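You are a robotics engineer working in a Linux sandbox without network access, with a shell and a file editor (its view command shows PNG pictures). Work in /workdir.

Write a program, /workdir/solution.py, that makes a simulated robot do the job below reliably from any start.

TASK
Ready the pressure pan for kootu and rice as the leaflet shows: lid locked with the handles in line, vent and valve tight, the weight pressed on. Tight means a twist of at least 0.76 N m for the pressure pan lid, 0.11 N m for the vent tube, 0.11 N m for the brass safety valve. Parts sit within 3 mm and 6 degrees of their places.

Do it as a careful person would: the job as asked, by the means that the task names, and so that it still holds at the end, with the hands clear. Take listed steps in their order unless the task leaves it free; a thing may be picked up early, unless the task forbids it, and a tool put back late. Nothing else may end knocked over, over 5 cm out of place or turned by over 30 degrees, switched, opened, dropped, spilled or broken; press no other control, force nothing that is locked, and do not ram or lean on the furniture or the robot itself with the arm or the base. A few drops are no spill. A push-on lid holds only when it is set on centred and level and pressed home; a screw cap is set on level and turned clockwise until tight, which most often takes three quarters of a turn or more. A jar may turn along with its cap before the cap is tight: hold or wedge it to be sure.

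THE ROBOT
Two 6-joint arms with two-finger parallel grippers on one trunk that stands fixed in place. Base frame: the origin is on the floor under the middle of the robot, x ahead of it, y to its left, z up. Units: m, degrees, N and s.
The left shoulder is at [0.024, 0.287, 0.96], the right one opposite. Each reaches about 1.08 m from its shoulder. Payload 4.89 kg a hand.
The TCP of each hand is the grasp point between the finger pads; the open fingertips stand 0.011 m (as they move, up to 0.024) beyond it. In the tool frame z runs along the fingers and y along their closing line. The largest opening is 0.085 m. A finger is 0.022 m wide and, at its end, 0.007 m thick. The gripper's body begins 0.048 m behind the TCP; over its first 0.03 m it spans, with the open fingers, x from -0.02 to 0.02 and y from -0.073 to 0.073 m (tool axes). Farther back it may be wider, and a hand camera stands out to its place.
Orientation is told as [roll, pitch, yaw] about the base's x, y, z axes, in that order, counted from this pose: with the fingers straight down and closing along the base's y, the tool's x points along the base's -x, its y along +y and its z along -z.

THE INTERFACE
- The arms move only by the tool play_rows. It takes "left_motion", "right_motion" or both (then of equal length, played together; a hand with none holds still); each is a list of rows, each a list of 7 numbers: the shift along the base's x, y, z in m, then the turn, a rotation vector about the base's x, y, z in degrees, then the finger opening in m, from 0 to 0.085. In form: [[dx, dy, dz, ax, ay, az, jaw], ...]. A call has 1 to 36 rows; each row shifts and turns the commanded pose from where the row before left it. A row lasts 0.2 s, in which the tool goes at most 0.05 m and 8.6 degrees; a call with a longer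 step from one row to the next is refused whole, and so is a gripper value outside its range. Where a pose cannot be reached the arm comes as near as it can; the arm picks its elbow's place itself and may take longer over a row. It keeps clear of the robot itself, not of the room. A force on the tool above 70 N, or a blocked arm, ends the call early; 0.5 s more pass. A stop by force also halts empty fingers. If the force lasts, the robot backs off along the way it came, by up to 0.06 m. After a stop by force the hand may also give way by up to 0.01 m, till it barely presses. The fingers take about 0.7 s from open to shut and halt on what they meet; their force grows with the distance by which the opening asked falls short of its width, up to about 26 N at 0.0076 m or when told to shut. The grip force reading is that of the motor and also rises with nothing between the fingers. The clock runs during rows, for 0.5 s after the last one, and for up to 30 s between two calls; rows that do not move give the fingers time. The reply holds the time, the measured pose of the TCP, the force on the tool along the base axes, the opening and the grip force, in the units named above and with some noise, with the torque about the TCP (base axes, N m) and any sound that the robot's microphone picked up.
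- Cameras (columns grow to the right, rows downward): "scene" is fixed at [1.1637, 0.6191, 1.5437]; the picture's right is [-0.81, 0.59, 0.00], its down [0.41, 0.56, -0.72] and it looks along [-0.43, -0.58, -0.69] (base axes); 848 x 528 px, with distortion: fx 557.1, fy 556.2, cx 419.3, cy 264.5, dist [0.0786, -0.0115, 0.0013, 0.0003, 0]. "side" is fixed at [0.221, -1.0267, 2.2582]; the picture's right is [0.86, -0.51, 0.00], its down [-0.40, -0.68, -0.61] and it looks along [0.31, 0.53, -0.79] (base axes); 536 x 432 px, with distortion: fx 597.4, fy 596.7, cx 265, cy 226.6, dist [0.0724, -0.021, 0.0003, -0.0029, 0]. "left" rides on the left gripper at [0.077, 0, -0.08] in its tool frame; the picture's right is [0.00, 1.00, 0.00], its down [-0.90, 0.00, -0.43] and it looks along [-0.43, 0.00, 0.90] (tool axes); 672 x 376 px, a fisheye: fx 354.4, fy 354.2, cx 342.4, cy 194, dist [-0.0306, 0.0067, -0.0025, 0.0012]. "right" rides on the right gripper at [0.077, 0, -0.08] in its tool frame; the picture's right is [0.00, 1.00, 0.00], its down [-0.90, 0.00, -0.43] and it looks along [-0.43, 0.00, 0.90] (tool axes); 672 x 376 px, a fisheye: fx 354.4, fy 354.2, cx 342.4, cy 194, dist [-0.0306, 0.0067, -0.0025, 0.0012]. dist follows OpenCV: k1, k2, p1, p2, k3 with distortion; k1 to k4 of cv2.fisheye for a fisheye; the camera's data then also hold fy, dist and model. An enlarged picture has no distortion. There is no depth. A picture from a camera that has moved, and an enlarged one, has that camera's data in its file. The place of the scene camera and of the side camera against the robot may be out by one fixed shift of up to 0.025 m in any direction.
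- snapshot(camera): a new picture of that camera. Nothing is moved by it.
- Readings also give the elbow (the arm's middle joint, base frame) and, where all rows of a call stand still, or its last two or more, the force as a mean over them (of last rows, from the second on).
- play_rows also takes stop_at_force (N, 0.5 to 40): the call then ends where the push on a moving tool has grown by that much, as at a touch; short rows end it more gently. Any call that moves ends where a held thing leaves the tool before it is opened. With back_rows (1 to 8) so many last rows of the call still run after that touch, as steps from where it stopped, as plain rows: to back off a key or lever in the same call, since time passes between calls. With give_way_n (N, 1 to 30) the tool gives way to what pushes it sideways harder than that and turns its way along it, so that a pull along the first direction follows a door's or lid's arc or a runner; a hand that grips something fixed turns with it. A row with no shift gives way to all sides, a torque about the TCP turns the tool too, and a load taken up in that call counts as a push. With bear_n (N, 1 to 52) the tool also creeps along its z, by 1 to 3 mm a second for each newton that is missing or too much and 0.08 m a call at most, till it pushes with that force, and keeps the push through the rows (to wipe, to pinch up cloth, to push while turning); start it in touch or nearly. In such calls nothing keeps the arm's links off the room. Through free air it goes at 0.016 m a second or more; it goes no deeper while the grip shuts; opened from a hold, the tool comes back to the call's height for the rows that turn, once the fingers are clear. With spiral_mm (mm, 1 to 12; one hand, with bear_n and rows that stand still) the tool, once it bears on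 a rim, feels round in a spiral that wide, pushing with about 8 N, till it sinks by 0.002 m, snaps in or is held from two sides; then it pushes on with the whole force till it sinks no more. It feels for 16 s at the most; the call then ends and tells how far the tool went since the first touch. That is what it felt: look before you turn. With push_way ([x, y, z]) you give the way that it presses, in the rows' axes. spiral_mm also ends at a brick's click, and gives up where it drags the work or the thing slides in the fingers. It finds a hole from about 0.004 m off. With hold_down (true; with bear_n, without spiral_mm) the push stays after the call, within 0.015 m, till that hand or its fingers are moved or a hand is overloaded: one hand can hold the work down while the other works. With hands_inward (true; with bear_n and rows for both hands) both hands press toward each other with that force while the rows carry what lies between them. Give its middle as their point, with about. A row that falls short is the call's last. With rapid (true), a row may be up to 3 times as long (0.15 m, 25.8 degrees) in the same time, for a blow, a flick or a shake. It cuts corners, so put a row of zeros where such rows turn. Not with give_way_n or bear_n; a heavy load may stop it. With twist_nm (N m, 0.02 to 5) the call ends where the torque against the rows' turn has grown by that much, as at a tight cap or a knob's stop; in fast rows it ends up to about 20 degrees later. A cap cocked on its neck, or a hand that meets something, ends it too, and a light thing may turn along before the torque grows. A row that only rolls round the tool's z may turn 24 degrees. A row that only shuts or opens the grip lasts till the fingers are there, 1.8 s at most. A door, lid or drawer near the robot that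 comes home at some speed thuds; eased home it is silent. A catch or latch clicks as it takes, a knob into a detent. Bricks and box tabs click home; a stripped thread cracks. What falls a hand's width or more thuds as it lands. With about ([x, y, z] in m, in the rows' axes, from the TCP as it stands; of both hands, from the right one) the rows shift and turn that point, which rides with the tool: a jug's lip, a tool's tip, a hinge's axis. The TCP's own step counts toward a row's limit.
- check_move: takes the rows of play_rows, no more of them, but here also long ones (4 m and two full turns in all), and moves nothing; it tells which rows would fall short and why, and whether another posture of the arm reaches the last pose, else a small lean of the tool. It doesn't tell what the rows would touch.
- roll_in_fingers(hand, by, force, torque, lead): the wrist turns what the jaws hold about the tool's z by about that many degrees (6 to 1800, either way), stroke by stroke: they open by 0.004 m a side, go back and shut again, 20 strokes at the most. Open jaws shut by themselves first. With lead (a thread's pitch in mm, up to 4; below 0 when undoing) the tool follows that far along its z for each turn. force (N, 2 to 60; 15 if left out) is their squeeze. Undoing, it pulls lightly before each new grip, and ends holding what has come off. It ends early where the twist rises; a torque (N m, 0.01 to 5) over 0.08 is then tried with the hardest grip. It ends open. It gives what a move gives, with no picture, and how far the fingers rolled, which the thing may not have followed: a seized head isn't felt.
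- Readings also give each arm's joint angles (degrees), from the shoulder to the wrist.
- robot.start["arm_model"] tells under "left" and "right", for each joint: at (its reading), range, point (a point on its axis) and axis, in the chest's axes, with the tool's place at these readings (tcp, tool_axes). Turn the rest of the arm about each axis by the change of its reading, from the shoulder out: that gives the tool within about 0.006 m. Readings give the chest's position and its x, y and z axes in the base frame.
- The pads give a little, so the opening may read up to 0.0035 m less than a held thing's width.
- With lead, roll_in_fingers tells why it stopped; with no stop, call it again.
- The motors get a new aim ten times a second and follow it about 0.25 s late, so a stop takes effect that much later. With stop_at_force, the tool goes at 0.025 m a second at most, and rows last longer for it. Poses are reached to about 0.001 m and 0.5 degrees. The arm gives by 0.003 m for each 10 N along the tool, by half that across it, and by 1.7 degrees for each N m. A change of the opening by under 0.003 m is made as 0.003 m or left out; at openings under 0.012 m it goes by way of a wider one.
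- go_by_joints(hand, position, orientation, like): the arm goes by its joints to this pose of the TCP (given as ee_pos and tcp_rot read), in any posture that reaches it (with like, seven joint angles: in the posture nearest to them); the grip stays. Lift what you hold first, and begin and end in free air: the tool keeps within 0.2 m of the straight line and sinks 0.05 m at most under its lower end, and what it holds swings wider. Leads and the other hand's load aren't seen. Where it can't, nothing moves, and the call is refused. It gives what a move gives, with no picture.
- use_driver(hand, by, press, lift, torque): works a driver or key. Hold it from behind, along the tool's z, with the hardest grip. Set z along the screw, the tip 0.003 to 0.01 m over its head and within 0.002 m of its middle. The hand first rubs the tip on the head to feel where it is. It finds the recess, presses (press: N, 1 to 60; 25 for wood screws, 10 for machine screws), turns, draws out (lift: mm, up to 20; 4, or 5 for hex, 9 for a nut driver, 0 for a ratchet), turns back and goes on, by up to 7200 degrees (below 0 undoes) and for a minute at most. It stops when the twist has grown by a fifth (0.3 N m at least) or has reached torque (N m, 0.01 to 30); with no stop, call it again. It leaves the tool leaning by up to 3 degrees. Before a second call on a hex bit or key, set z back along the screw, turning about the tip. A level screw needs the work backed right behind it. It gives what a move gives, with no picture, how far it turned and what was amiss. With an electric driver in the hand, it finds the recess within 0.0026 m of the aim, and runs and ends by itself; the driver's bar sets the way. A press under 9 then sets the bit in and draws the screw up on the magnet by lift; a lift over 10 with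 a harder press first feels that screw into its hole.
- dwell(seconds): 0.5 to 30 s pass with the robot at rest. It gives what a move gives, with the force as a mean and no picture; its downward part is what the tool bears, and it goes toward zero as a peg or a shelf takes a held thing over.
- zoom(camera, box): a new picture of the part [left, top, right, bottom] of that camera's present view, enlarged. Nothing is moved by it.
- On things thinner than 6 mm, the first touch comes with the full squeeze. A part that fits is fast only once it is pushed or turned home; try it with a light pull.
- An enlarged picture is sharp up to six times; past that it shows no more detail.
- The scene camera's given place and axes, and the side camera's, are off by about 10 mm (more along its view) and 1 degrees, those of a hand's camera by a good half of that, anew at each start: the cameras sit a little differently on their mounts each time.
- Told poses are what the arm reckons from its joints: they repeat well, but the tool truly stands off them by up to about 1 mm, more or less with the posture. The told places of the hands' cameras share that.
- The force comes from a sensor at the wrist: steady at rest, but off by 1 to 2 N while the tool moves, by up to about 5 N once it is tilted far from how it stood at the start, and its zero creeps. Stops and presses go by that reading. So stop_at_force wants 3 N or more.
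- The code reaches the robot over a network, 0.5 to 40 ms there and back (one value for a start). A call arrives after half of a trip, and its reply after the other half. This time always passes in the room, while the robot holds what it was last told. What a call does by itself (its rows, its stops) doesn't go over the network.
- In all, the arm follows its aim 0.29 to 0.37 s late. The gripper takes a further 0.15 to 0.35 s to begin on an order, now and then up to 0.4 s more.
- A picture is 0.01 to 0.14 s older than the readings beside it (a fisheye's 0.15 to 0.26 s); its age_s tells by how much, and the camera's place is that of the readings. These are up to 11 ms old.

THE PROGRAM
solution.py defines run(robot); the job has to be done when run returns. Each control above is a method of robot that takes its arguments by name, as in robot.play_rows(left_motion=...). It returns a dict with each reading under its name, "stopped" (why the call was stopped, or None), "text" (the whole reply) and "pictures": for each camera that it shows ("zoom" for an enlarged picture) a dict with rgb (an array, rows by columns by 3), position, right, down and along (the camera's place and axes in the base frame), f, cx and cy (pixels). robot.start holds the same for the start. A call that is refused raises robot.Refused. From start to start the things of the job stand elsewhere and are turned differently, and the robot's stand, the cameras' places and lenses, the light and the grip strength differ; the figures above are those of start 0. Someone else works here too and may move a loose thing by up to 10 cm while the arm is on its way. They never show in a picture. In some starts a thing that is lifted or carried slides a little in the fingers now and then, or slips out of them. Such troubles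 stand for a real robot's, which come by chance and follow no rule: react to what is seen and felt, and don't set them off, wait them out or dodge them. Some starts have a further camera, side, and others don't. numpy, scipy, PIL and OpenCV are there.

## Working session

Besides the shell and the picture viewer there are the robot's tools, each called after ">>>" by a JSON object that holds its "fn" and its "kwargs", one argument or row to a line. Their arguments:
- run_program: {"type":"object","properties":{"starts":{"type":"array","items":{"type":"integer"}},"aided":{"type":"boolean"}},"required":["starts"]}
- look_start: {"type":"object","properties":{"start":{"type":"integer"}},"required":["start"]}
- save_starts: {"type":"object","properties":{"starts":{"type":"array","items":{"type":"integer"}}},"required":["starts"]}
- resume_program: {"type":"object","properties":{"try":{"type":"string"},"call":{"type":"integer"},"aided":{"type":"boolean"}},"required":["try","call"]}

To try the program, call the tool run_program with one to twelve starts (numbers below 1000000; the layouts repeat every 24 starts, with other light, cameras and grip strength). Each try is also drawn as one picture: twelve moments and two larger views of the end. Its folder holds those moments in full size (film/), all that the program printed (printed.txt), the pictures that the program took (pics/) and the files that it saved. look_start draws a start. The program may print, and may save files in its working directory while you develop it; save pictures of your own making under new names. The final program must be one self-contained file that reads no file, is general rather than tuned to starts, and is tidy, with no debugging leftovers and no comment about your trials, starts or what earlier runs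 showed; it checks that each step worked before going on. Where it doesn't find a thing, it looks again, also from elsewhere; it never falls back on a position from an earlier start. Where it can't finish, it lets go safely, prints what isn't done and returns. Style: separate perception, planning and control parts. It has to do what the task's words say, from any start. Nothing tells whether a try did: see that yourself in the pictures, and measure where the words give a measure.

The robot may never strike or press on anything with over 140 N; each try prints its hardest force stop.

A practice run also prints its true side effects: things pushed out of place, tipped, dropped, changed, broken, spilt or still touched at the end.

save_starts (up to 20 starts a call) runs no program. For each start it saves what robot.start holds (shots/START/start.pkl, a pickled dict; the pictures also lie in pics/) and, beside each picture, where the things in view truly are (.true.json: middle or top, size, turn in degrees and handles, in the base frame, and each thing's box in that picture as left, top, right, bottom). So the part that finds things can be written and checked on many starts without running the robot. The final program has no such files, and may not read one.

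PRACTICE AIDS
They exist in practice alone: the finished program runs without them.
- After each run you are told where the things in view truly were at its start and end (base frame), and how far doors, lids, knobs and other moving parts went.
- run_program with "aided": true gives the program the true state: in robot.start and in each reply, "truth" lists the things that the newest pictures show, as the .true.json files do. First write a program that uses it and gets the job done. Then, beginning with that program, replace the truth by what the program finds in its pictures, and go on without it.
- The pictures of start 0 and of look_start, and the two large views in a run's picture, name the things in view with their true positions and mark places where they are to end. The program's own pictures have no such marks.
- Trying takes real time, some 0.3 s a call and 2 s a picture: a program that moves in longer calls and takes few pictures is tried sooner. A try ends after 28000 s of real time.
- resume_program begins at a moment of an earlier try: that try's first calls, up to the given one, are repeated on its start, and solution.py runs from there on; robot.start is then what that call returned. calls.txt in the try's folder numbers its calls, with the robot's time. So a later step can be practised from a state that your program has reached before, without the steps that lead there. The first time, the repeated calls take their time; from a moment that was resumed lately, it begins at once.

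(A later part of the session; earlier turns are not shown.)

```bash
cd /workdir && cat src/4_planning.py src/5_control.py
```

```text
# ======================================================================================
# Planning: reach, grips, routes and where the pan has to stand
# ======================================================================================

ARM_BASES = {"left": vec(0.06, 0.42), "right": vec(0.06, -0.42)}
CAMERA_PLACE = vec(0.077, 0, -0.08)
YAW_LIMIT = 122
LID_FOOT = 0.105                  # the height of the closed lid's foot above the pan's
WEIGHT_FOOT = 0.0205              # that of the weight's foot above the vent tube's


def spare_reach(side, p):
    """How much farther out an upright hand could go at that height."""
    stretch = np.sqrt(max(0.817 ** 2 - (p[2] - 0.718) ** 2, 0)) + 0.1
    return np.hypot(stretch, 0.134) - norm(p[:2] - ARM_BASES[side])


def under_wrist(tool):
    """Where the TCP would be if the hand hung upright from the same place of the wrist."""
    return tool.p - 0.275 * (tool.R[:, 2] + UP)


def within_reach(side, tool, spare=0.006):
    """The tool pose, drawn in toward the shoulder as far as the arm needs."""
    short = max(0.0, *(spare - spare_reach(side, p) for p in (tool.p, under_wrist(tool))))
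    return tool.shifted(np.r_[unit(ARM_BASES[side] - tool.p[:2]) * short, 0])


def upright(tool):
    """A tool pose with its axes swapped so that z points up and the yaw is the hand's."""
    return Pose(tool.p, tool.R @ FINGERS_DOWN)


def viewing_pose(target, distance, yaw=0.0, slant=0.0, ahead=17.0, aside=0.0):
    """The tool pose whose camera sees the target so many degrees off the fingers' direction."""
    pose = hand_pose([0, 0, 0], yaw, slant)
    sight = turn([aside, -ahead, 0]) @ UP
    return pose.shifted(target - pose @ (CAMERA_PLACE + distance * sight))


class Grip:
    """How a thing is held: the fingertips' place and the hand's yaw and slant in the thing's frame.

    opening, release: the fingers' gap before and after; hover: the height of the last look;
    sag: how far the thing's own weight may tip it in the fingers;
    droop: how much lower it may come to hang if it slides;
    slack: how much higher it may be held if the fingers meet something on their way down.
    """

    def __init__(self, tips, width, opening, release, hover, yaw=0.0, slant=0.0, sag=0.0,
                 droop=0.006, slack=0.003):
        self.tool = hand_pose(tips, yaw, slant) @ Pose(-UP * fingertip(width))
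        self.pinch = Pose(UP * (fingertip(width) - 0.006))      # in the tool's axes
        self.width, self.opening, self.release = width, opening, release
        self.hover, self.sag, self.droop, self.slack = hover, sag, droop, slack


def wall_grip(food_top):
    """An inner pan is held by its wall, as deep as its food allows: the deeper, the less it sags."""
    return Grip((0, -0.0645, food_top), 0.0032, 0.022, 0.0125, 0.061 - food_top, sag=6, droop=0.036)


GRIPS = {TRIVET: Grip((-0.0645, 0, 0.086), 0.0221, 0.040, 0.031, 0.030, sag=1.5, droop=0.02),
         RICE: wall_grip(0.026),
         CABBAGE: wall_grip(0.029),
         COVER: Grip((0, 0, 0.0115), 0.0174, 0.036, 0.030, 0.030),
         LID: Grip((-0.0255, 0, 0.0390), 0.0582, 0.075, 0.072, 0.028, yaw=90, sag=1.5, droop=0.012),
         RED_WASHER: Grip((0, 0, -0.0058), 0.0221, 0.036, 0.032, 0.024),
         BLACK_WASHER: Grip((0, 0, -0.0058), 0.0259, 0.040, 0.036, 0.024),
         VENT: Grip((0, 0, 0.002), 0.0189, 0.034, 0.028, 0.048),
         VALVE: Grip((0, 0, 0.0025), 0.0250, 0.040, 0.034, 0.026),
         WEIGHT: Grip((0, 0, 0.028), 0.0221, 0.038, 0.036, 0.030)}
# along a toppled fitting's x: the edge to tip it over and the place to hold it; its width there
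TOPPLED_HOLDS = {LYING_VENT: (0.008, -0.0215, 0.0093), LYING_VALVE: (0.0085, -0.0005, 0.0245),
                 UPTURNED_VALVE: (0.0125, 0.0035, 0.0245), LYING_WEIGHT: (0.038, 0.018, 0.0226)}
LID_HANDLE_GRIP = Grip((0.094, 0, 0.017), 0.0499, 0.062, 0.064, 0.035, yaw=180)
PAN_HANDLE_WIDTH = 0.0317
PAN_HANDLE_TOOL = hand_pose((0.207, 0, 0.087), 180, 70) @ Pose(-UP * fingertip(PAN_HANDLE_WIDTH))


def hand_hull(opening):
    """Points on the underside of the fingers, knuckles, body and camera, in the tool's axes."""
    tip, half = fingertip(opening), opening / 2

    def both(*ys):
        return np.r_[ys, np.negative(ys)]

    return np.vstack([grid(both(0.011), both(half, half + 0.014), [tip]),
                      grid(span(0.02, 0.02), both(0, half + 0.015, half + 0.03), [tip - 0.040]),
                      grid(span(0.04, 0.02), span(0.06, 0.02), [tip - 0.066]),
                      grid([0.06, 0.08, 0.1], span(0.04, 0.02), [-0.060])])


def columns(shape, pose):
    """A thing as upright cylinders: rows of x, y, radius and top."""
    return np.array([[*(pose @ vec(x, 0, 0))[:2], radius, pose.p[2] + top]
                     for x, radius, top in shape.columns])


def underside(shape):
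    return np.vstack([circlet(radius * share, 0, max(6, int(300 * radius * share))) + [x, 0, 0]
                      for x, radius, _ in shape.columns for share in (0.5, 1.0)])


def headroom(points, obstacles, margin):
    """How far the points could sink before one comes within the margin of an obstacle."""
    near = norm(points[:, None, :2] - obstacles[:, :2]) < obstacles[:, 2] + margin
    return np.where(near, points[:, 2:] - obstacles[:, 3], 1.0).min(initial=1.0)


def clear_above(pose, hull, obstacles):
    return pose.raised(max(0.0, 0.012 - headroom(pose @ hull, obstacles, 0.015)))


def best_turn(side, shape, pose, obstacles, liked_yaw):
    """Among the poses in which a thing looks alike, the one whose grip suits the hand best."""
    grip, step = GRIPS[shape], shape.period or 15
    hull = hand_hull(grip.opening)

    def cost(option):
        tool = option @ grip.tool
        yaw = upright(tool).yaw
        tight = sum(headroom(tool @ hull, obstacles, m) < 0.003 for m in (0.002, 0.006, 0.012, 0.02))
        short = max(0.0, 0.02 - spare_reach(side, under_wrist(tool) + UP * grip.hover))
        return 1e4 * (abs(yaw) > YAW_LIMIT) + 150 * tight + 2e4 * short + abs(yaw - liked_yaw)

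    first = pose if shape.period else pose @ level_pose([0, 0, 0], -pose.yaw)
    return min((first @ level_pose([0, 0, 0], a) for a in range(0, 360, step)), key=cost)


def posture(tool, near_yaw=0.0):
    """A tool pose as place, lean and yaw, in which motions are straight."""
    pose = upright(tool)
    return np.r_[pose.p, swing(pose.R[:, 2]), near_yaw + wrap(pose.yaw - near_yaw)]


def pose_of(state):
    return Pose(state[:3], turn(state[3:6]) @ turn_z(state[6]) @ FINGERS_DOWN)


def route(side, start, yaw, goal, hull, obstacles, spare):
    """Waypoints that lead up, across at a height that clears the obstacles, and down."""
    z = max(start.p[2], goal.p[2])
    ends = posture(start.at_height(z), yaw), posture(goal.at_height(z))
    z = max(clear_above(pose_of(state), hull, obstacles).p[2] for state in np.linspace(*ends, 30))
    return [within_reach(side, end.at_height(z), spare) for end in (start, goal)
            if z > end.p[2] + 0.002] + [goal]


def path_rows(start, yaw, waypoints, stride, sweep):
    """The steps (shift, turn) along the waypoints, eased in and out on each stretch."""
    rows, here, last = [], posture(start, yaw), start
    for waypoint in waypoints:
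        change = posture(waypoint) - here
        length = max(norm(change[:3]) / stride, (norm(change[3:6]) + abs(change[6])) / sweep)
        shares = np.r_[0.5, np.ones(int(length)), 0.5] if length > 0.5 else np.ones(1)
        for share in np.cumsum(shares) / shares.sum():
            pose = pose_of(here + share * change)
            rows.append(np.r_[pose.p - last.p, turn_vector(pose.R @ last.R.T)])
            last = pose
        here = here + change
    return rows


def levelled(shape, pose):
    """The level pose nearest to a fitted one."""
    return level_pose(pose @ shape.pivot - shape.pivot, pose.yaw)


def on_table(shape, pose, eye):
    """The level pose on the table that lies on the same line of sight as a fitted one."""
    sight, level = pose @ shape.pivot - eye, levelled(shape, pose)
    return level.shifted(sight * (TABLE_Z - level.p[2]) / sight[2])


def dipped(seat, angle, height):
    """An inner pan with only its far side down on its seat, and its axis over the seat at that height."""
    pose = seat.turned(turn(-angle * seat.R[:, 0]), seat.p + UP * height)
    return pose.raised(seat.p[2] - (pose @ vec(0, 0.062, 0))[2])


def as_gripped(grip, pose):
    """The pose that a leaning thing takes between fingers that close along a level line."""
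    closing = pose.R @ grip.tool.R[:, 1]
    righting = np.degrees(np.cross(closing, unit(closing * [1, 1, 0])))
    return pose.turned(turn(righting), (pose @ grip.tool @ grip.pinch).p)


def leaning_in(pose):
    """An inner pan's pose as turned about its gripped rim, so that the hand leans off the pan's wall."""
    return pose.turned(turn(-2.5 * pose.R[:, 0]), pose @ vec(0, -0.0645, 0.036))


def room_in_pan(pan, tool):
    """The shift that keeps the fingers off the pan's wall."""
    outward = (tool.p - pan.p) * [1, 1, 0]
    return -unit(outward) * max(0.0, norm(outward) - 0.063)


def nudging_pose(rice, direction):
    """The shut hand inside the rice pan, leaning off the pan's wall, and its free way to the rice pan's."""
    bearing = np.degrees(np.arctan2(direction[1], direction[0]))
    yaw = wrap(bearing, 180)
    slant = 14 if abs(yaw - bearing) < 1 else -14
    way, half_finger, wall = 0.006, 0.0108, 0.0638
    tips = rice @ vec(0, 0, 0.036) + direction * (wall - half_finger - way)
    return hand_pose(tips, yaw, slant) @ Pose(-UP * fingertip(0)), way


def righting_move(form, pose, spot, liked_yaw):
    """The grip and the new place of a toppled fitting, for one move toward standing it up.

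    It is first laid on a clear spot with its foot ahead. There a slanted hand tips it over the
    edge of that foot, so far that it settles on it.
    """
    foot, hold, width = TOPPLED_HOLDS[form]
    gaps = width, width + 0.016, width + 0.016, 0.035
    if apart(pose, spot) < 0.03 and (abs(pose.yaw) < 25 or not form.period):
        about = level_pose([0, 0, 0], 0 if form.period else -pose.yaw)
        tipped = spot @ Pose([-0.011, 0, 0], turn([0, 80, 0])) @ Pose([-foot, 0, 0])
        return Grip(about @ vec(hold, 0, 0.0075), *gaps, about.yaw, 32), tipped @ about.inverse()
    if not form.period:
        yaw = liked_yaw - pose.yaw
        return Grip((0, 0, 0.0025), *gaps, yaw, slack=0.009), level_pose(spot.p, -yaw)
    back = abs(pose.yaw) > YAW_LIMIT
    return Grip((hold, 0, 0.0025), *gaps, 180 * back, slack=0.009), level_pose(spot.p, 90 * back)


def reach_lacking(pan):
    """By how much the hands fall short of working upright, with some reach to spare, on a pan there."""
    return max(0.010 - spare_reach("left", pan @ vec(VALVE_SEAT[0], 0, 0.21)),
               0.022 - spare_reach("right", pan @ vec(0, 0, 0.18)), 0.0)


def work_place(pan, places, seen, wood, tray):
    """The nearest pose of the pan, on the table and off the trays, that both hands reach upright."""
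    lane = np.abs(places[:, 1] - pan.p[1]) < 0.11
    edge = np.percentile(places[wood & lane, 0], 0.5)
    best, least = pan, np.inf
    for shift in grid(np.arange(0, -0.33, -0.005), span(0.13, 0.005), [0]):
        pose = pan.shifted(shift)
        near = norm(places[:, :2] - pose.p[:2]) < 0.099
        if pose.p[0] < edge + 0.07 or (tray & near).sum() > 2:
            continue
        cost = 20 * reach_lacking(pose) + norm(shift * [1, 1.5, 0])
        if cost < least:
            best, least = pose, cost
    return best


# ======================================================================================
# Control: one hand with its camera
# ======================================================================================

EMPTY = 0.0007                    # shut fingers that read less than this hold nothing


class Hand:
    def __init__(self, robot, side):
        self.robot, self.side, self.heard = robot, side, ""
        self.read(robot.start)
        self.jaw = min(self.width, 0.085)
        self.lens = robot.start["pictures"].get(side) or robot.snapshot(camera=side)["pictures"][side]
        self.mount = self.pose.inverse() @ told_pose(self.lens)
        self.gains = white_balance(self.lens, self.pose, self.width)
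        self.correction, self.calibrated = Pose([0, 0, 0]), False
        self.holds, self.load = None, None      # the shape in the fingers, its pose in the tool's axes

    def read(self, reply):
        side = self.side
        angles = Rotation.from_euler("xyz", reply[side + "_tcp_rot"], degrees=True)
        self.pose = Pose(reply[side + "_ee_pos"], angles.as_matrix() @ FINGERS_DOWN)
        self.width = reply[side + "_grip_width"]
        self.force = vec(*reply.get(side + "_mean force", reply[side + "_force"]))
        self.torque = vec(*reply[side + "_wrist_torque"])
        self.heard += str(reply.get("heard") or "")
        joints = reply[side + "_joint angles"]
        self.wound = (joints[-1] - joints[0]) * (1 if side == "left" else -1)
        return reply

    def call(self, control, **arguments):
        return self.read(getattr(self.robot, control)(**arguments))

    def play(self, rows, **options):
        """Play steps (shift, turn) at the present opening; gives why they were stopped, if so."""
        rows = [[*map(float, row), float(self.jaw)] for row in rows]
        for first in range(0, len(rows), 36):
            reply = self.call("play_rows", **{self.side + "_motion": rows[first:first + 36]}, **options)
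            if reply["stopped"]:
                return reply["stopped"]
        return None

    def rest(self, count=2, **options):
        return self.play(np.zeros((count, 6)), **options)

    def go(self, *waypoints, stride=0.045, sweep=8.0):
        """Move through free air; a slight miss at the end is made up for."""
        if self.holds:
            stride = min(stride, 0.03)
        for way in (waypoints, waypoints[-1:]):
            stopped = self.play(path_rows(self.pose, self.wound, way, stride, sweep) + [np.zeros(6)] * 2)
            self.feel_load()
            if stopped:
                raise Trouble(f"the {self.side} hand did not get there ({stopped})")
            miss = norm(self.pose.p - way[-1].p)
            if not 0.002 < miss < 0.02:
                break
        if miss > 0.004:
            raise OutOfReach(self.side)

    def settle(self, pose):
        """Come down onto a place again till the level miss is slight; the arm ignores tiny steps."""
        for slight in (0.0003, 0.0004, 0.0005, 0.0006):
            miss = (pose.p - self.pose.p) * [1, 1, 0]
            if norm(miss) < slight:
                break
            up, down = np.r_[0.8 * miss + UP * 0.003, 0, 0, 0], vec(0, 0, -0.001, 0, 0, 0)
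            self.play([up, down, down, down, np.zeros(6)])

    def rise(self, height):
        self.go(within_reach(self.side, self.pose.raised(height)), stride=0.015)

    def feel(self, shift, force=4.0, stride=0.005, first=()):
        """Shift slowly; tells whether something was met on the way."""
        count = int(norm(shift) / stride) + 1
        rows = [*first] + [np.r_[shift / count, 0, 0, 0]] * count
        goal = self.pose.p + sum(rows)[:3]
        stopped = self.play(rows, stop_at_force=force)
        self.feel_load()
        if not stopped and norm(self.pose.p - goal) > 0.005:
            raise OutOfReach(self.side)
        return stopped is not None

    def lower_to(self, place, force=4.0, stride=0.005):
        """Sink slowly to a height or to a pose right below; tells whether something was met."""
        if not isinstance(place, Pose):
            return self.feel(UP * (place - self.pose.p[2]), force, stride)
        shift = place.p - self.pose.p
        return self.feel(UP * shift[2], force, stride, [np.r_[shift[:2], 0, 0, 0, 0]])

    def touch_down(self, depth):
        if not self.lower_to(self.pose.p[2] - depth, 3, 0.001):
            raise Trouble(f"the {self.side} hand felt nothing under it")

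    def swivel(self, axis_point, angle, sweep=2.0, **options):
        """Turn about the vertical through a point."""
        count = int(abs(angle) / sweep) + 1
        about = [*map(float, (axis_point - self.pose.p)[:2]), 0.0]
        return self.play([vec(0, 0, 0, 0, 0, angle / count)] * count + [np.zeros(6)] * 3,
                         about=about, **options)

    def twist_about(self, axis_point, free_force):
        """The torque on the tool about the vertical through a point."""
        return (self.torque + np.cross(self.pose.p - axis_point, self.force - free_force))[2]

    def open(self, opening):
        self.jaw, self.holds, self.load = opening, None, None
        self.rest()

    def shut(self, shape, pose, width):
        """Close the fingers on a thing at that pose, and make sure that they hold it."""
        self.jaw = 0.0
        self.rest(3)
        if abs(self.width - width) > 0.003 or self.width < EMPTY:
            raise Trouble(f"the fingers missed the {shape.name}")
        self.holds, self.load, self.held_width = shape, self.pose.inverse() @ pose, self.width

    def feel_load(self):
        if self.holds and self.width < max(EMPTY, self.held_width - 0.005):
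            slip = Slip(self.holds, self.pose @ self.load)
            self.holds, self.load = None, None
            raise slip

    def hull(self):
        points = hand_hull(max(self.width, self.jaw))
        if self.holds not in GRIPS:
            return points
        return np.vstack([points, self.load @ underside(self.holds) + UP * GRIPS[self.holds].droop])

    def look(self, point=None, radius=None):
        """A view from the hand's camera: all of it, or enlarged around a point."""
        if point is None:
            picture = self.robot.snapshot(camera=self.side)["pictures"][self.side]
        else:
            sight = (self.pose @ self.mount @ self.correction).inverse() @ point
            size = vec(*self.lens["rgb"].shape[1::-1])
            half = np.clip(self.lens["f"] * np.arctan2(radius, norm(sight)), 56, size[1] / 2)
            middle = np.clip(to_pixels(self.lens, sight), half, size - half)
            box = [int(round(v)) for v in (*(middle - half), *(middle + half))]
            picture = self.robot.zoom(camera=self.side, box=box)["pictures"]["zoom"]
        return View(picture, self.correction, self.pose, self.width, self.gains)
```

```bash
cd /workdir && sed -n 1,380p src/6_task.py
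```

```text
# ======================================================================================
# The job
# ======================================================================================

LOOSE_THINGS = {"right": (TRIVET, RICE, CABBAGE, COVER),
                "left": (LID, RED_WASHER, VENT, BLACK_WASHER, VALVE, WEIGHT)}
LOOKOUTS = {"right": [(x, y, 1.08) for x, y in ((0.68, -0.24), (0.80, -0.42), (0.78, -0.05), (0.66, -0.46),
                                                (0.82, -0.24), (0.62, 0.0), (0.56, -0.3), (0.68, 0.12))],
            "left": [(x, y, 1.02) for x, y in ((0.66, 0.32), (0.66, 0.50), (0.66, 0.14), (0.80, 0.42),
                                               (0.80, 0.24), (0.55, 0.32), (0.70, -0.04))]}
PARKED = {"right": hand_pose((0.48, -0.40, 1.08)), "left": hand_pose((0.48, 0.42, 1.08))}
# distance (as a share of the usual one), yaw, slant, ahead, aside
CALIBRATION_VIEWS = ((1, 0, 0, 17, 0), (1, 85, 0, 12, 0), (1.5, 30, 0, 17, 20), (1, 0, 28, 17, 0),
                     (1.5, -30, 0, 32, -10), (1, -85, 0, 12, 0))
LID_TWIST = 1.3                   # N m, against the 0.76 asked for
LID_START = 30.0                  # the angle between the handles at which the lid is set on
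LID_RESTART = 46.0                # turned back out of the lugs, it runs free a while before they take again
NUT_TWISTS = (0.18, 0.18, 0.15, 0.13)       # N m, against the 0.11 asked for; a weak grip slips first
THREAD_LEAD = 1.25                # mm
STACK = {TRIVET: 0.005, RICE: 0.012, CABBAGE: 0.051, COVER: 0.090}      # feet above the pan's foot
BORNE_BY = {RICE: TRIVET, CABBAGE: RICE, COVER: CABBAGE}
NESTING = (CABBAGE, COVER)
RICE_PLAY = 0.0022                # how far the rice pan slides on the trivet before it takes it along
TOLERANCE, ANGLE_TOLERANCE = 0.003, 6.0
WORK_YAW = 55.0                   # the left hand's yaw over the lid


class Job:
    def __init__(self, robot):
        self.robot = robot
        self.left, self.right = Hand(robot, "left"), Hand(robot, "right")
        self.known = {}           # where each thing was last seen
        self.taken = {}           # where each thing was last picked up
        self.misses = Counter()   # how often the fingers have failed to grip each thing
        self.regrips = Counter()  # how often each thing has slid so far that it was gripped anew
        self.placed = set()       # what has been let go of at its seat
        self.stack = {}           # the poses of the things in the pan, in the pan's frame
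        self.home = None          # where the pan stood before it was drawn near

    def steps(self):
        return [("the right hand's camera checked", self.right, lambda: self.get_ready(self.right, TRIVET)),
                ("the pan drawn within reach", self.right, self.draw_pan),
                ("the trivet in the pan", self.right, lambda: self.put_in_pan(TRIVET)),
                ("the rice pan on the trivet", self.right, lambda: self.put_in_pan(RICE)),
                ("the cabbage pan on the rice pan", self.right, lambda: self.put_in_pan(CABBAGE)),
                ("the cover on the cabbage pan", self.right, lambda: self.put_in_pan(COVER)),
                ("the left hand's camera checked", self.left, lambda: self.get_ready(self.left, RED_WASHER)),
                ("the pan held by its handle", self.right, self.steady_pan),
                ("the lid set on", self.left, self.put_lid),
                ("the lid locked", self.left, self.lock_lid),
                ("the red washer on its stud", self.left, lambda: self.put_washer(RED_WASHER, VENT_STUD)),
                ("the vent tube tight", self.left, lambda: self.screw_on(VENT, VENT_STUD)),
                ("the black washer on its stud", self.left, lambda: self.put_washer(BLACK_WASHER, VALVE_STUD)),
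                ("the safety valve tight", self.left, lambda: self.screw_on(VALVE, VALVE_STUD)),
                ("the weight pressed on", self.left, self.put_weight),
                ("the pan back in its place", self.right, self.return_pan)]

    # ---- moving and looking ----------------------------------------------------------

    def obstacles(self, but=None):
        return np.vstack([np.zeros((0, 4))] + [columns(shape, pose) for shape, pose in self.known.items()
                                                if shape is not but])

    def move(self, hand, goal, jaw=None, but=None):
        """Take a hand to a pose, over whatever lies between; by a nearer way if the arm falls short."""
        def waypoints(spare):
            return route(hand.side, hand.pose, hand.wound, goal, hand.hull(), self.obstacles(but), spare)

        hand.jaw = hand.jaw if jaw is None else jaw
        try:
            hand.go(*waypoints(0.006))
        except OutOfReach:
            hand.go(*waypoints(0.03))

    def move_near(self, hand, goal):
        """Take a hand to a pose for looking, or as near to it as is clear and within reach."""
        hand.jaw = hand.jaw if hand.holds else 0.085
        for _ in range(2):
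            goal = within_reach(hand.side, clear_above(goal, hand.hull(), self.obstacles()), 0.012)
        self.move(hand, goal)

    def view_of(self, hand, shape, pose, yaw=0.0, margin=0.012):
        """An enlarged view of a thing from nearly straight above."""
        middle = pose @ shape.pivot
        distance, ahead = (0.165, 5) if shape.small else (0.10 + 1.7 * shape.radius, 21)
        self.move_near(hand, viewing_pose(middle, distance, yaw, ahead=ahead))
        return hand.look(middle, shape.radius + margin)

    def may_lie_at(self, hand, shape, pose):
        """Whether a place on the table is worth a look: near the hand's reach and not taken by the pan."""
        under_pan = self.taken and apart(pose, self.known[PAN]) < PAN.radius
        return shape is PAN or (spare_reach(hand.side, pose.p) > -0.07 and not under_pan)

    def survey(self, hand, lookout, wanted):
        """Note where the loose things of a hand's side lie; gives the candidates for one of them."""
        self.move_near(hand, hand_pose(lookout))
        view, found = hand.look(), []

        def sightings(shape):
            return [fit for fit in candidates(view, shape, shape.rest_z)
                    if self.may_lie_at(hand, shape, fit.pose)][:2]

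        for shape in dict.fromkeys((*LOOSE_THINGS[hand.side], PAN, wanted)):
            if shape is wanted or not (shape in self.known or shape is hand.holds):
                fits = sightings(shape)
                if fits and fits[0].merit > (0.35 if shape in self.known else 0.27):
                    self.known[shape] = fits[0].pose.at_height(shape.rest_z)
                if shape is wanted:
                    found = [fit for fit in fits if fit.merit > 0.12]
        found += [fit for form in TOPPLED.get(wanted, ()) for fit in sightings(form) if fit.merit > 0.2]
        return sorted(found, key=lambda fit: -fit.merit)

    def guesses(self, hand, shape):
        """Where a thing may lie: its last place, then what the lookouts show, clear sightings first."""
        lookouts, faint = list(LOOKOUTS[hand.side]), []
        if shape in self.known:
            x, y, _ = self.known[shape].p
            lookouts.insert(0, (x - 0.06, y, 1.02))
            if self.may_lie_at(hand, shape, self.known[shape]):
                yield self.known[shape]
        for lookout in lookouts:
            fits = self.survey(hand, lookout, shape)
            faint += [fit for fit in fits if fit.merit < 0.27]
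            yield from (fit.pose for fit in fits if fit.merit >= 0.27)
        yield from (fit.pose for fit in sorted(faint, key=lambda fit: -fit.merit)[:8])

    def look_closely(self, hand, shape, guess):
        guess, yaw = levelled(shape, guess).at_height(shape.rest_z), 0.0
        if shape in GRIPS:
            guess = self.handiest(hand, shape, guess)
            yaw = np.clip(upright(guess @ GRIPS[shape].tool).yaw, -YAW_LIMIT, YAW_LIMIT)
        view = self.view_of(hand, shape, guess, yaw, 0.02)
        if hand.calibrated:
            return view, resting_pose(view, shape, guess)
        return view, locate(view, shape, guess, 0.018, 6, ASKEW, span(0.028, 0.007))

    def find(self, hand, shape):
        """A close view of a thing and its fit in it; the thing is searched for where need be."""
        for guess in self.guesses(hand, shape):
            view, fit = self.look_closely(hand, shape, guess)
            if hand.calibrated and fit.good and apart(fit.pose, guess) > 0.016:     # at the view's edge
                view, fit = self.look_closely(hand, shape, fit.pose)
            if fit.sure:
                self.known[shape] = fit.pose
                return view, fit
        raise Trouble(f"the {shape.name} was not found")

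    def get_ready(self, hand, shape):
        """Learn how a hand's camera sits on its mount, from views of one thing."""
        other = self.left if hand is self.right else self.right
        self.move(other, PARKED[other.side])
        hand.correction, sightings, misfit = Pose([0, 0, 0]), [], 0.0
        pose = self.find(hand, shape)[1].pose
        for share, *angles in CALIBRATION_VIEWS:
            middle = pose.at_height(shape.rest_z) @ shape.pivot
            self.move_near(hand, viewing_pose(middle, share * (0.15 + shape.radius), *angles))
            view = hand.look(middle, shape.radius + 0.025)
            fit = locate(view, shape, pose, 0.028, 0, ASKEW, span(0.007, 0.007))
            if fit.sure:
                sightings.append((view, fit))
                hand.correction, pose, misfit = calibrate(sightings, shape)
        if len(sightings) < len(CALIBRATION_VIEWS) - 1:
            raise Trouble(f"the {shape.name} was not seen well enough")
        if misfit > 0.0006:
            raise Trouble(f"the views of the {shape.name} do not agree")
        hand.calibrated, self.known[shape] = True, pose

    # ---- picking and carrying --------------------------------------------------------

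    def handiest(self, hand, shape, pose):
        """The pose by which to grip a thing; after a failed grip, the hand comes from another side."""
        yaw = (0, 90, 45, -45, -90)[self.misses[shape] % 5]
        return best_turn(hand.side, shape, pose, self.obstacles(shape), yaw)

    def find_upright(self, hand, shape):
        """A close view of a thing and its pose in it; a toppled fitting is first stood up."""
        for _ in range(6):
            view, fit = self.find(hand, shape)
            if fit.shape is shape:
                return view, fit.pose
            self.turn_up(hand, shape, fit)
        raise Trouble(f"the {shape.name} does not stand up")

    def turn_up(self, hand, shape, fit):
        """One move toward standing a toppled fitting up, where the vent tube has left room for it."""
        self.taken.setdefault(shape, fit.pose)
        spot = Pose(self.taken[VENT].p + [0.008, 0, 0])
        grip, place = righting_move(fit.shape, fit.pose, spot, 90 * (self.misses[shape] % 2))
        self.move(hand, (fit.pose @ grip.tool).raised(grip.hover), grip.opening, but=shape)
        self.grasp(hand, shape, fit.pose, grip)
        hand.rise(0.025)
        self.put_down(hand, place, grip)
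        self.known[shape] = spot

    def pick(self, hand, shape):
        grip = GRIPS[shape]
        above, pose = self.find_upright(hand, shape)
        pose, leans = self.handiest(hand, shape, pose), pose.tilt > 1.5
        tool = pose @ grip.tool
        hover = max(grip.hover, 0.008 - headroom(tool @ hand_hull(grip.opening), self.obstacles(shape), 0))
        self.move(hand, tool.raised(hover), grip.opening, but=shape)
        near = self.look_at_grip(hand, shape, pose)
        freedom = LOOSE if leans else UPRIGHT
        pose = refine([above, near], shape, pose, freedom, 0.0012 / near.pixel_size(pose.p)).pose
        if not locate(near, shape, pose, 0.0015, 0, freedom).good:
            raise Trouble(f"the {shape.name} is no longer where it was seen")
        self.taken[shape] = pose if leans else levelled(shape, pose)
        self.grasp(hand, shape, self.taken[shape], grip)
        hand.rise(0.025)

    def grasp(self, hand, shape, pose, grip):
        """Come down on a thing from right above it, and grip it."""
        tool = pose @ grip.tool
        self.misses[shape] += 1
        if hand.lower_to(tool):
            if hand.pose.p[2] > tool.p[2] + grip.slack:
                raise Trouble(f"the fingers met something on the way to the {shape.name}")
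            hand.rise(0.002)
        hand.shut(shape, pose, grip.width)
        self.misses[shape] -= 1
        hand.load.p[1] = grip.tool.inverse().p[1]       # the closing fingers centre it
        del self.known[shape]
        self.placed.discard(shape)

    @staticmethod
    def look_at_grip(hand, shape, pose):
        if shape.small:
            return hand.look(pose @ shape.pivot, 0.012 + max(shape.radius, 0.45 * shape.height))
        return hand.look()

    def see_load(self, hand, view):
        """Measure how the held thing sits in the fingers, and leave it out of later fits in that view."""
        shape, expected = hand.holds, hand.pose @ hand.load
        fit = held_pose(view, shape, expected, hand.pose @ GRIPS[shape].pinch, GRIPS[shape].sag)
        if not fit.good:
            raise Trouble(f"the {shape.name} is not seen well in the fingers")
        hand.load = hand.pose.inverse() @ fit.pose
        slid = max(norm(fit.pose.p - expected.p) / (0.004 if shape.small else 0.009),
                   (hand.width - hand.held_width) / 0.0011)
        if slid > 1 + self.regrips[shape] / 2:
            self.regrips[shape] += 1
            raise Trouble(f"the {shape.name} has slid in the fingers")
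        view.block(shape, fit.pose)

    def set_down(self, hand, seat, slack=0.003, force=4.0):
        """Lower the held thing onto its seat and make sure that it got there; tells whether that was felt."""
        tool = seat @ hand.load.inverse()
        hand.go(tool.at_height(hand.pose.p[2]))
        felt = hand.lower_to(tool.raised(0.009), force + 1) or hand.lower_to(tool.raised(-0.006), force, 0.0015)
        if hand.pose.p[2] > tool.p[2] + slack:
            raise Trouble(f"the {hand.holds.name} caught on its way down")
        return felt

    def leave(self, hand, seat):
        shape = hand.holds
        hand.open(GRIPS[shape].release)
        self.known[shape] = seat
        self.placed.add(shape)

    def put_down(self, hand, place, grip):
        """Set the held thing down at a place, or as near to there as the arm reaches."""
        shape, over = hand.holds, place.raised(0.025) @ hand.load.inverse()
        self.move(hand, within_reach(hand.side, over))
        place = place.shifted(within_reach(hand.side, over).p - over.p)
        if not self.set_down(hand, place, 0.02):
            hand.touch_down(0.015)
        hand.open(grip.opening)
        self.known[shape] = place
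        hand.rise(grip.hover)

    def put_back(self, hand):
        self.put_down(hand, self.taken[hand.holds], GRIPS[hand.holds])

    # ---- the pan ---------------------------------------------------------------------

    def find_pan(self, hand):
        view, fit = self.find(hand, PAN)
        self.known[PAN] = on_table(PAN, refine([view], PAN, fit.pose, UPRIGHT).pose, view.camera.p)
        return view, self.known[PAN]

    def see_pan(self, view):
        """The pan's pose as a view shows it; it must still stand where it was found."""
        fit = locate(view, PAN, self.known[PAN], 0.006, 2, UPRIGHT)
        if not fit.good or apart(fit.pose, self.known[PAN]) > 0.004:
            raise Trouble("the pan is no longer where it was seen")
        return levelled(PAN, fit.pose)

    def hold_pan(self):
        hand = self.right
        _, pan = self.find_pan(hand)
        self.move(hand, (pan @ PAN_HANDLE_TOOL).raised(0.06), 0.06)
        view = hand.look()
        if view.brightness(pan @ HANDLE_END) > 0.6 * view.brightness(pan @ BESIDE_HANDLE_END):
            raise Trouble("the pan is no longer where it was seen")
        if hand.lower_to(pan @ PAN_HANDLE_TOOL, 6):
            raise Trouble("the fingers met something on the way to the pan's handle")
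        hand.shut(PAN, pan, PAN_HANDLE_WIDTH)

    def slide_pan(self, goal):
        """Slide the held pan over the table, and let go of it."""
        hand = self.right
        hand.go(hand.pose.shifted((goal.p - (hand.pose @ hand.load).p) * [1, 1, 0]), stride=0.012)
        self.known[PAN] = (hand.pose @ hand.load).at_height(TABLE_Z)
        hand.open(0.06)
        hand.go(hand.pose.raised(0.09))

    def overlook_pan(self):
        """A view of the table before the pan; it also tells at which of the six lugs the handle is."""
        hand = self.right
        _, pan = self.find_pan(hand)
        self.move_near(hand, viewing_pose(pan.p - [0.17, 0, 0], 0.42, ahead=22))
        view = hand.look()
        turned = turned_by_marks(view, PAN, pan)
        if abs(wrap(turned.yaw - pan.yaw)) > 10:
            self.known[PAN] = turned
            self.find_pan(hand)
        return view

    def draw_pan(self):
        view = self.overlook_pan()
        hand, pan = self.right, self.known[PAN]
        if reach_lacking(pan) < 0.004:
            return
        places = grid(pan.p[0] + np.arange(-0.42, 0.1, 0.004), pan.p[1] + span(0.26, 0.004), [TRAY_Z])
        goal = work_place(pan, places, *table_map(view, places))
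        if apart(goal, pan) > 0.004:
            self.hold_pan()
            self.home = self.home or self.known[PAN]
            self.slide_pan(goal)
            _, pan = self.find_pan(hand)
        if reach_lacking(pan) > 0.008:
            raise Trouble("the pan does not stand within reach of both hands")

    def steady_pan(self):
        self.draw_pan()
        self.hold_pan()

    def return_pan(self):
        hand = self.right
        self.move(self.left, PARKED["left"], 0.085)
        if hand.holds is PAN:
            self.slide_pan(self.home or self.known[PAN])
        self.move(hand, PARKED["right"], 0.085)

    # ---- what goes into the pan ------------------------------------------------------

    def support_of(self, shape):
        """The pose, in the pan's frame, of what a thing in the pan rests on."""
        return self.stack[BORNE_BY[shape]] if shape in BORNE_BY else Pose([0, 0, 0])

    def seat_in_pan(self, shape):
        """A thing's pose at its seat, with its gripped side turned to the right hand.

        What doesn't nest goes halfway between the middle of what bears it and that of the pan.
        """
        offset = self.support_of(shape).p * [1, 1, 0] * (1.0 if shape in NESTING else 0.5)
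        return self.known[PAN] @ level_pose(offset + UP * STACK[shape], 180)

    def is_in_pan(self, shape):
        """Look for a thing in the pan, and note how it sits there."""
        hand = self.right
        aslant, pan = self.find_pan(hand)
        mouth = pan @ PAN.pivot
        for distance, yaw in ((0.25, -110), (0.28, -65)):
            self.move_near(hand, viewing_pose(mouth, distance, yaw, -18, 18))
            above = hand.look(mouth, PAN.radius + 0.008)
            fit = locate(above, shape, self.seat_in_pan(shape), 0.012, 8, UPRIGHT, (0.0, 0.004))
            if fit.sure and fit.edges > 0.6:        # the other round things in there match in part
                pose, around = fit.pose, self.see_pan(above)
                if shape in NESTING:
                    pose = leaning_pose([aslant, above], shape, pose)
                    around = levelled(PAN, refine([aslant, above], PAN, around, UPRIGHT).pose)
                self.stack[shape] = around.inverse() @ levelled(shape, pose)
                self.known[shape] = pan @ around.inverse() @ pose
                if shape is RICE:                   # which may have dragged the trivet along
                    tops = locate(above, TRIVET_TOPS, self.seat_in_pan(TRIVET), 0.006, 6, UPRIGHT)
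                    if tops.edges > 0.5:
                        self.stack[TRIVET] = around.inverse() @ levelled(TRIVET_TOPS, tops.pose)
                return True
        return False
```

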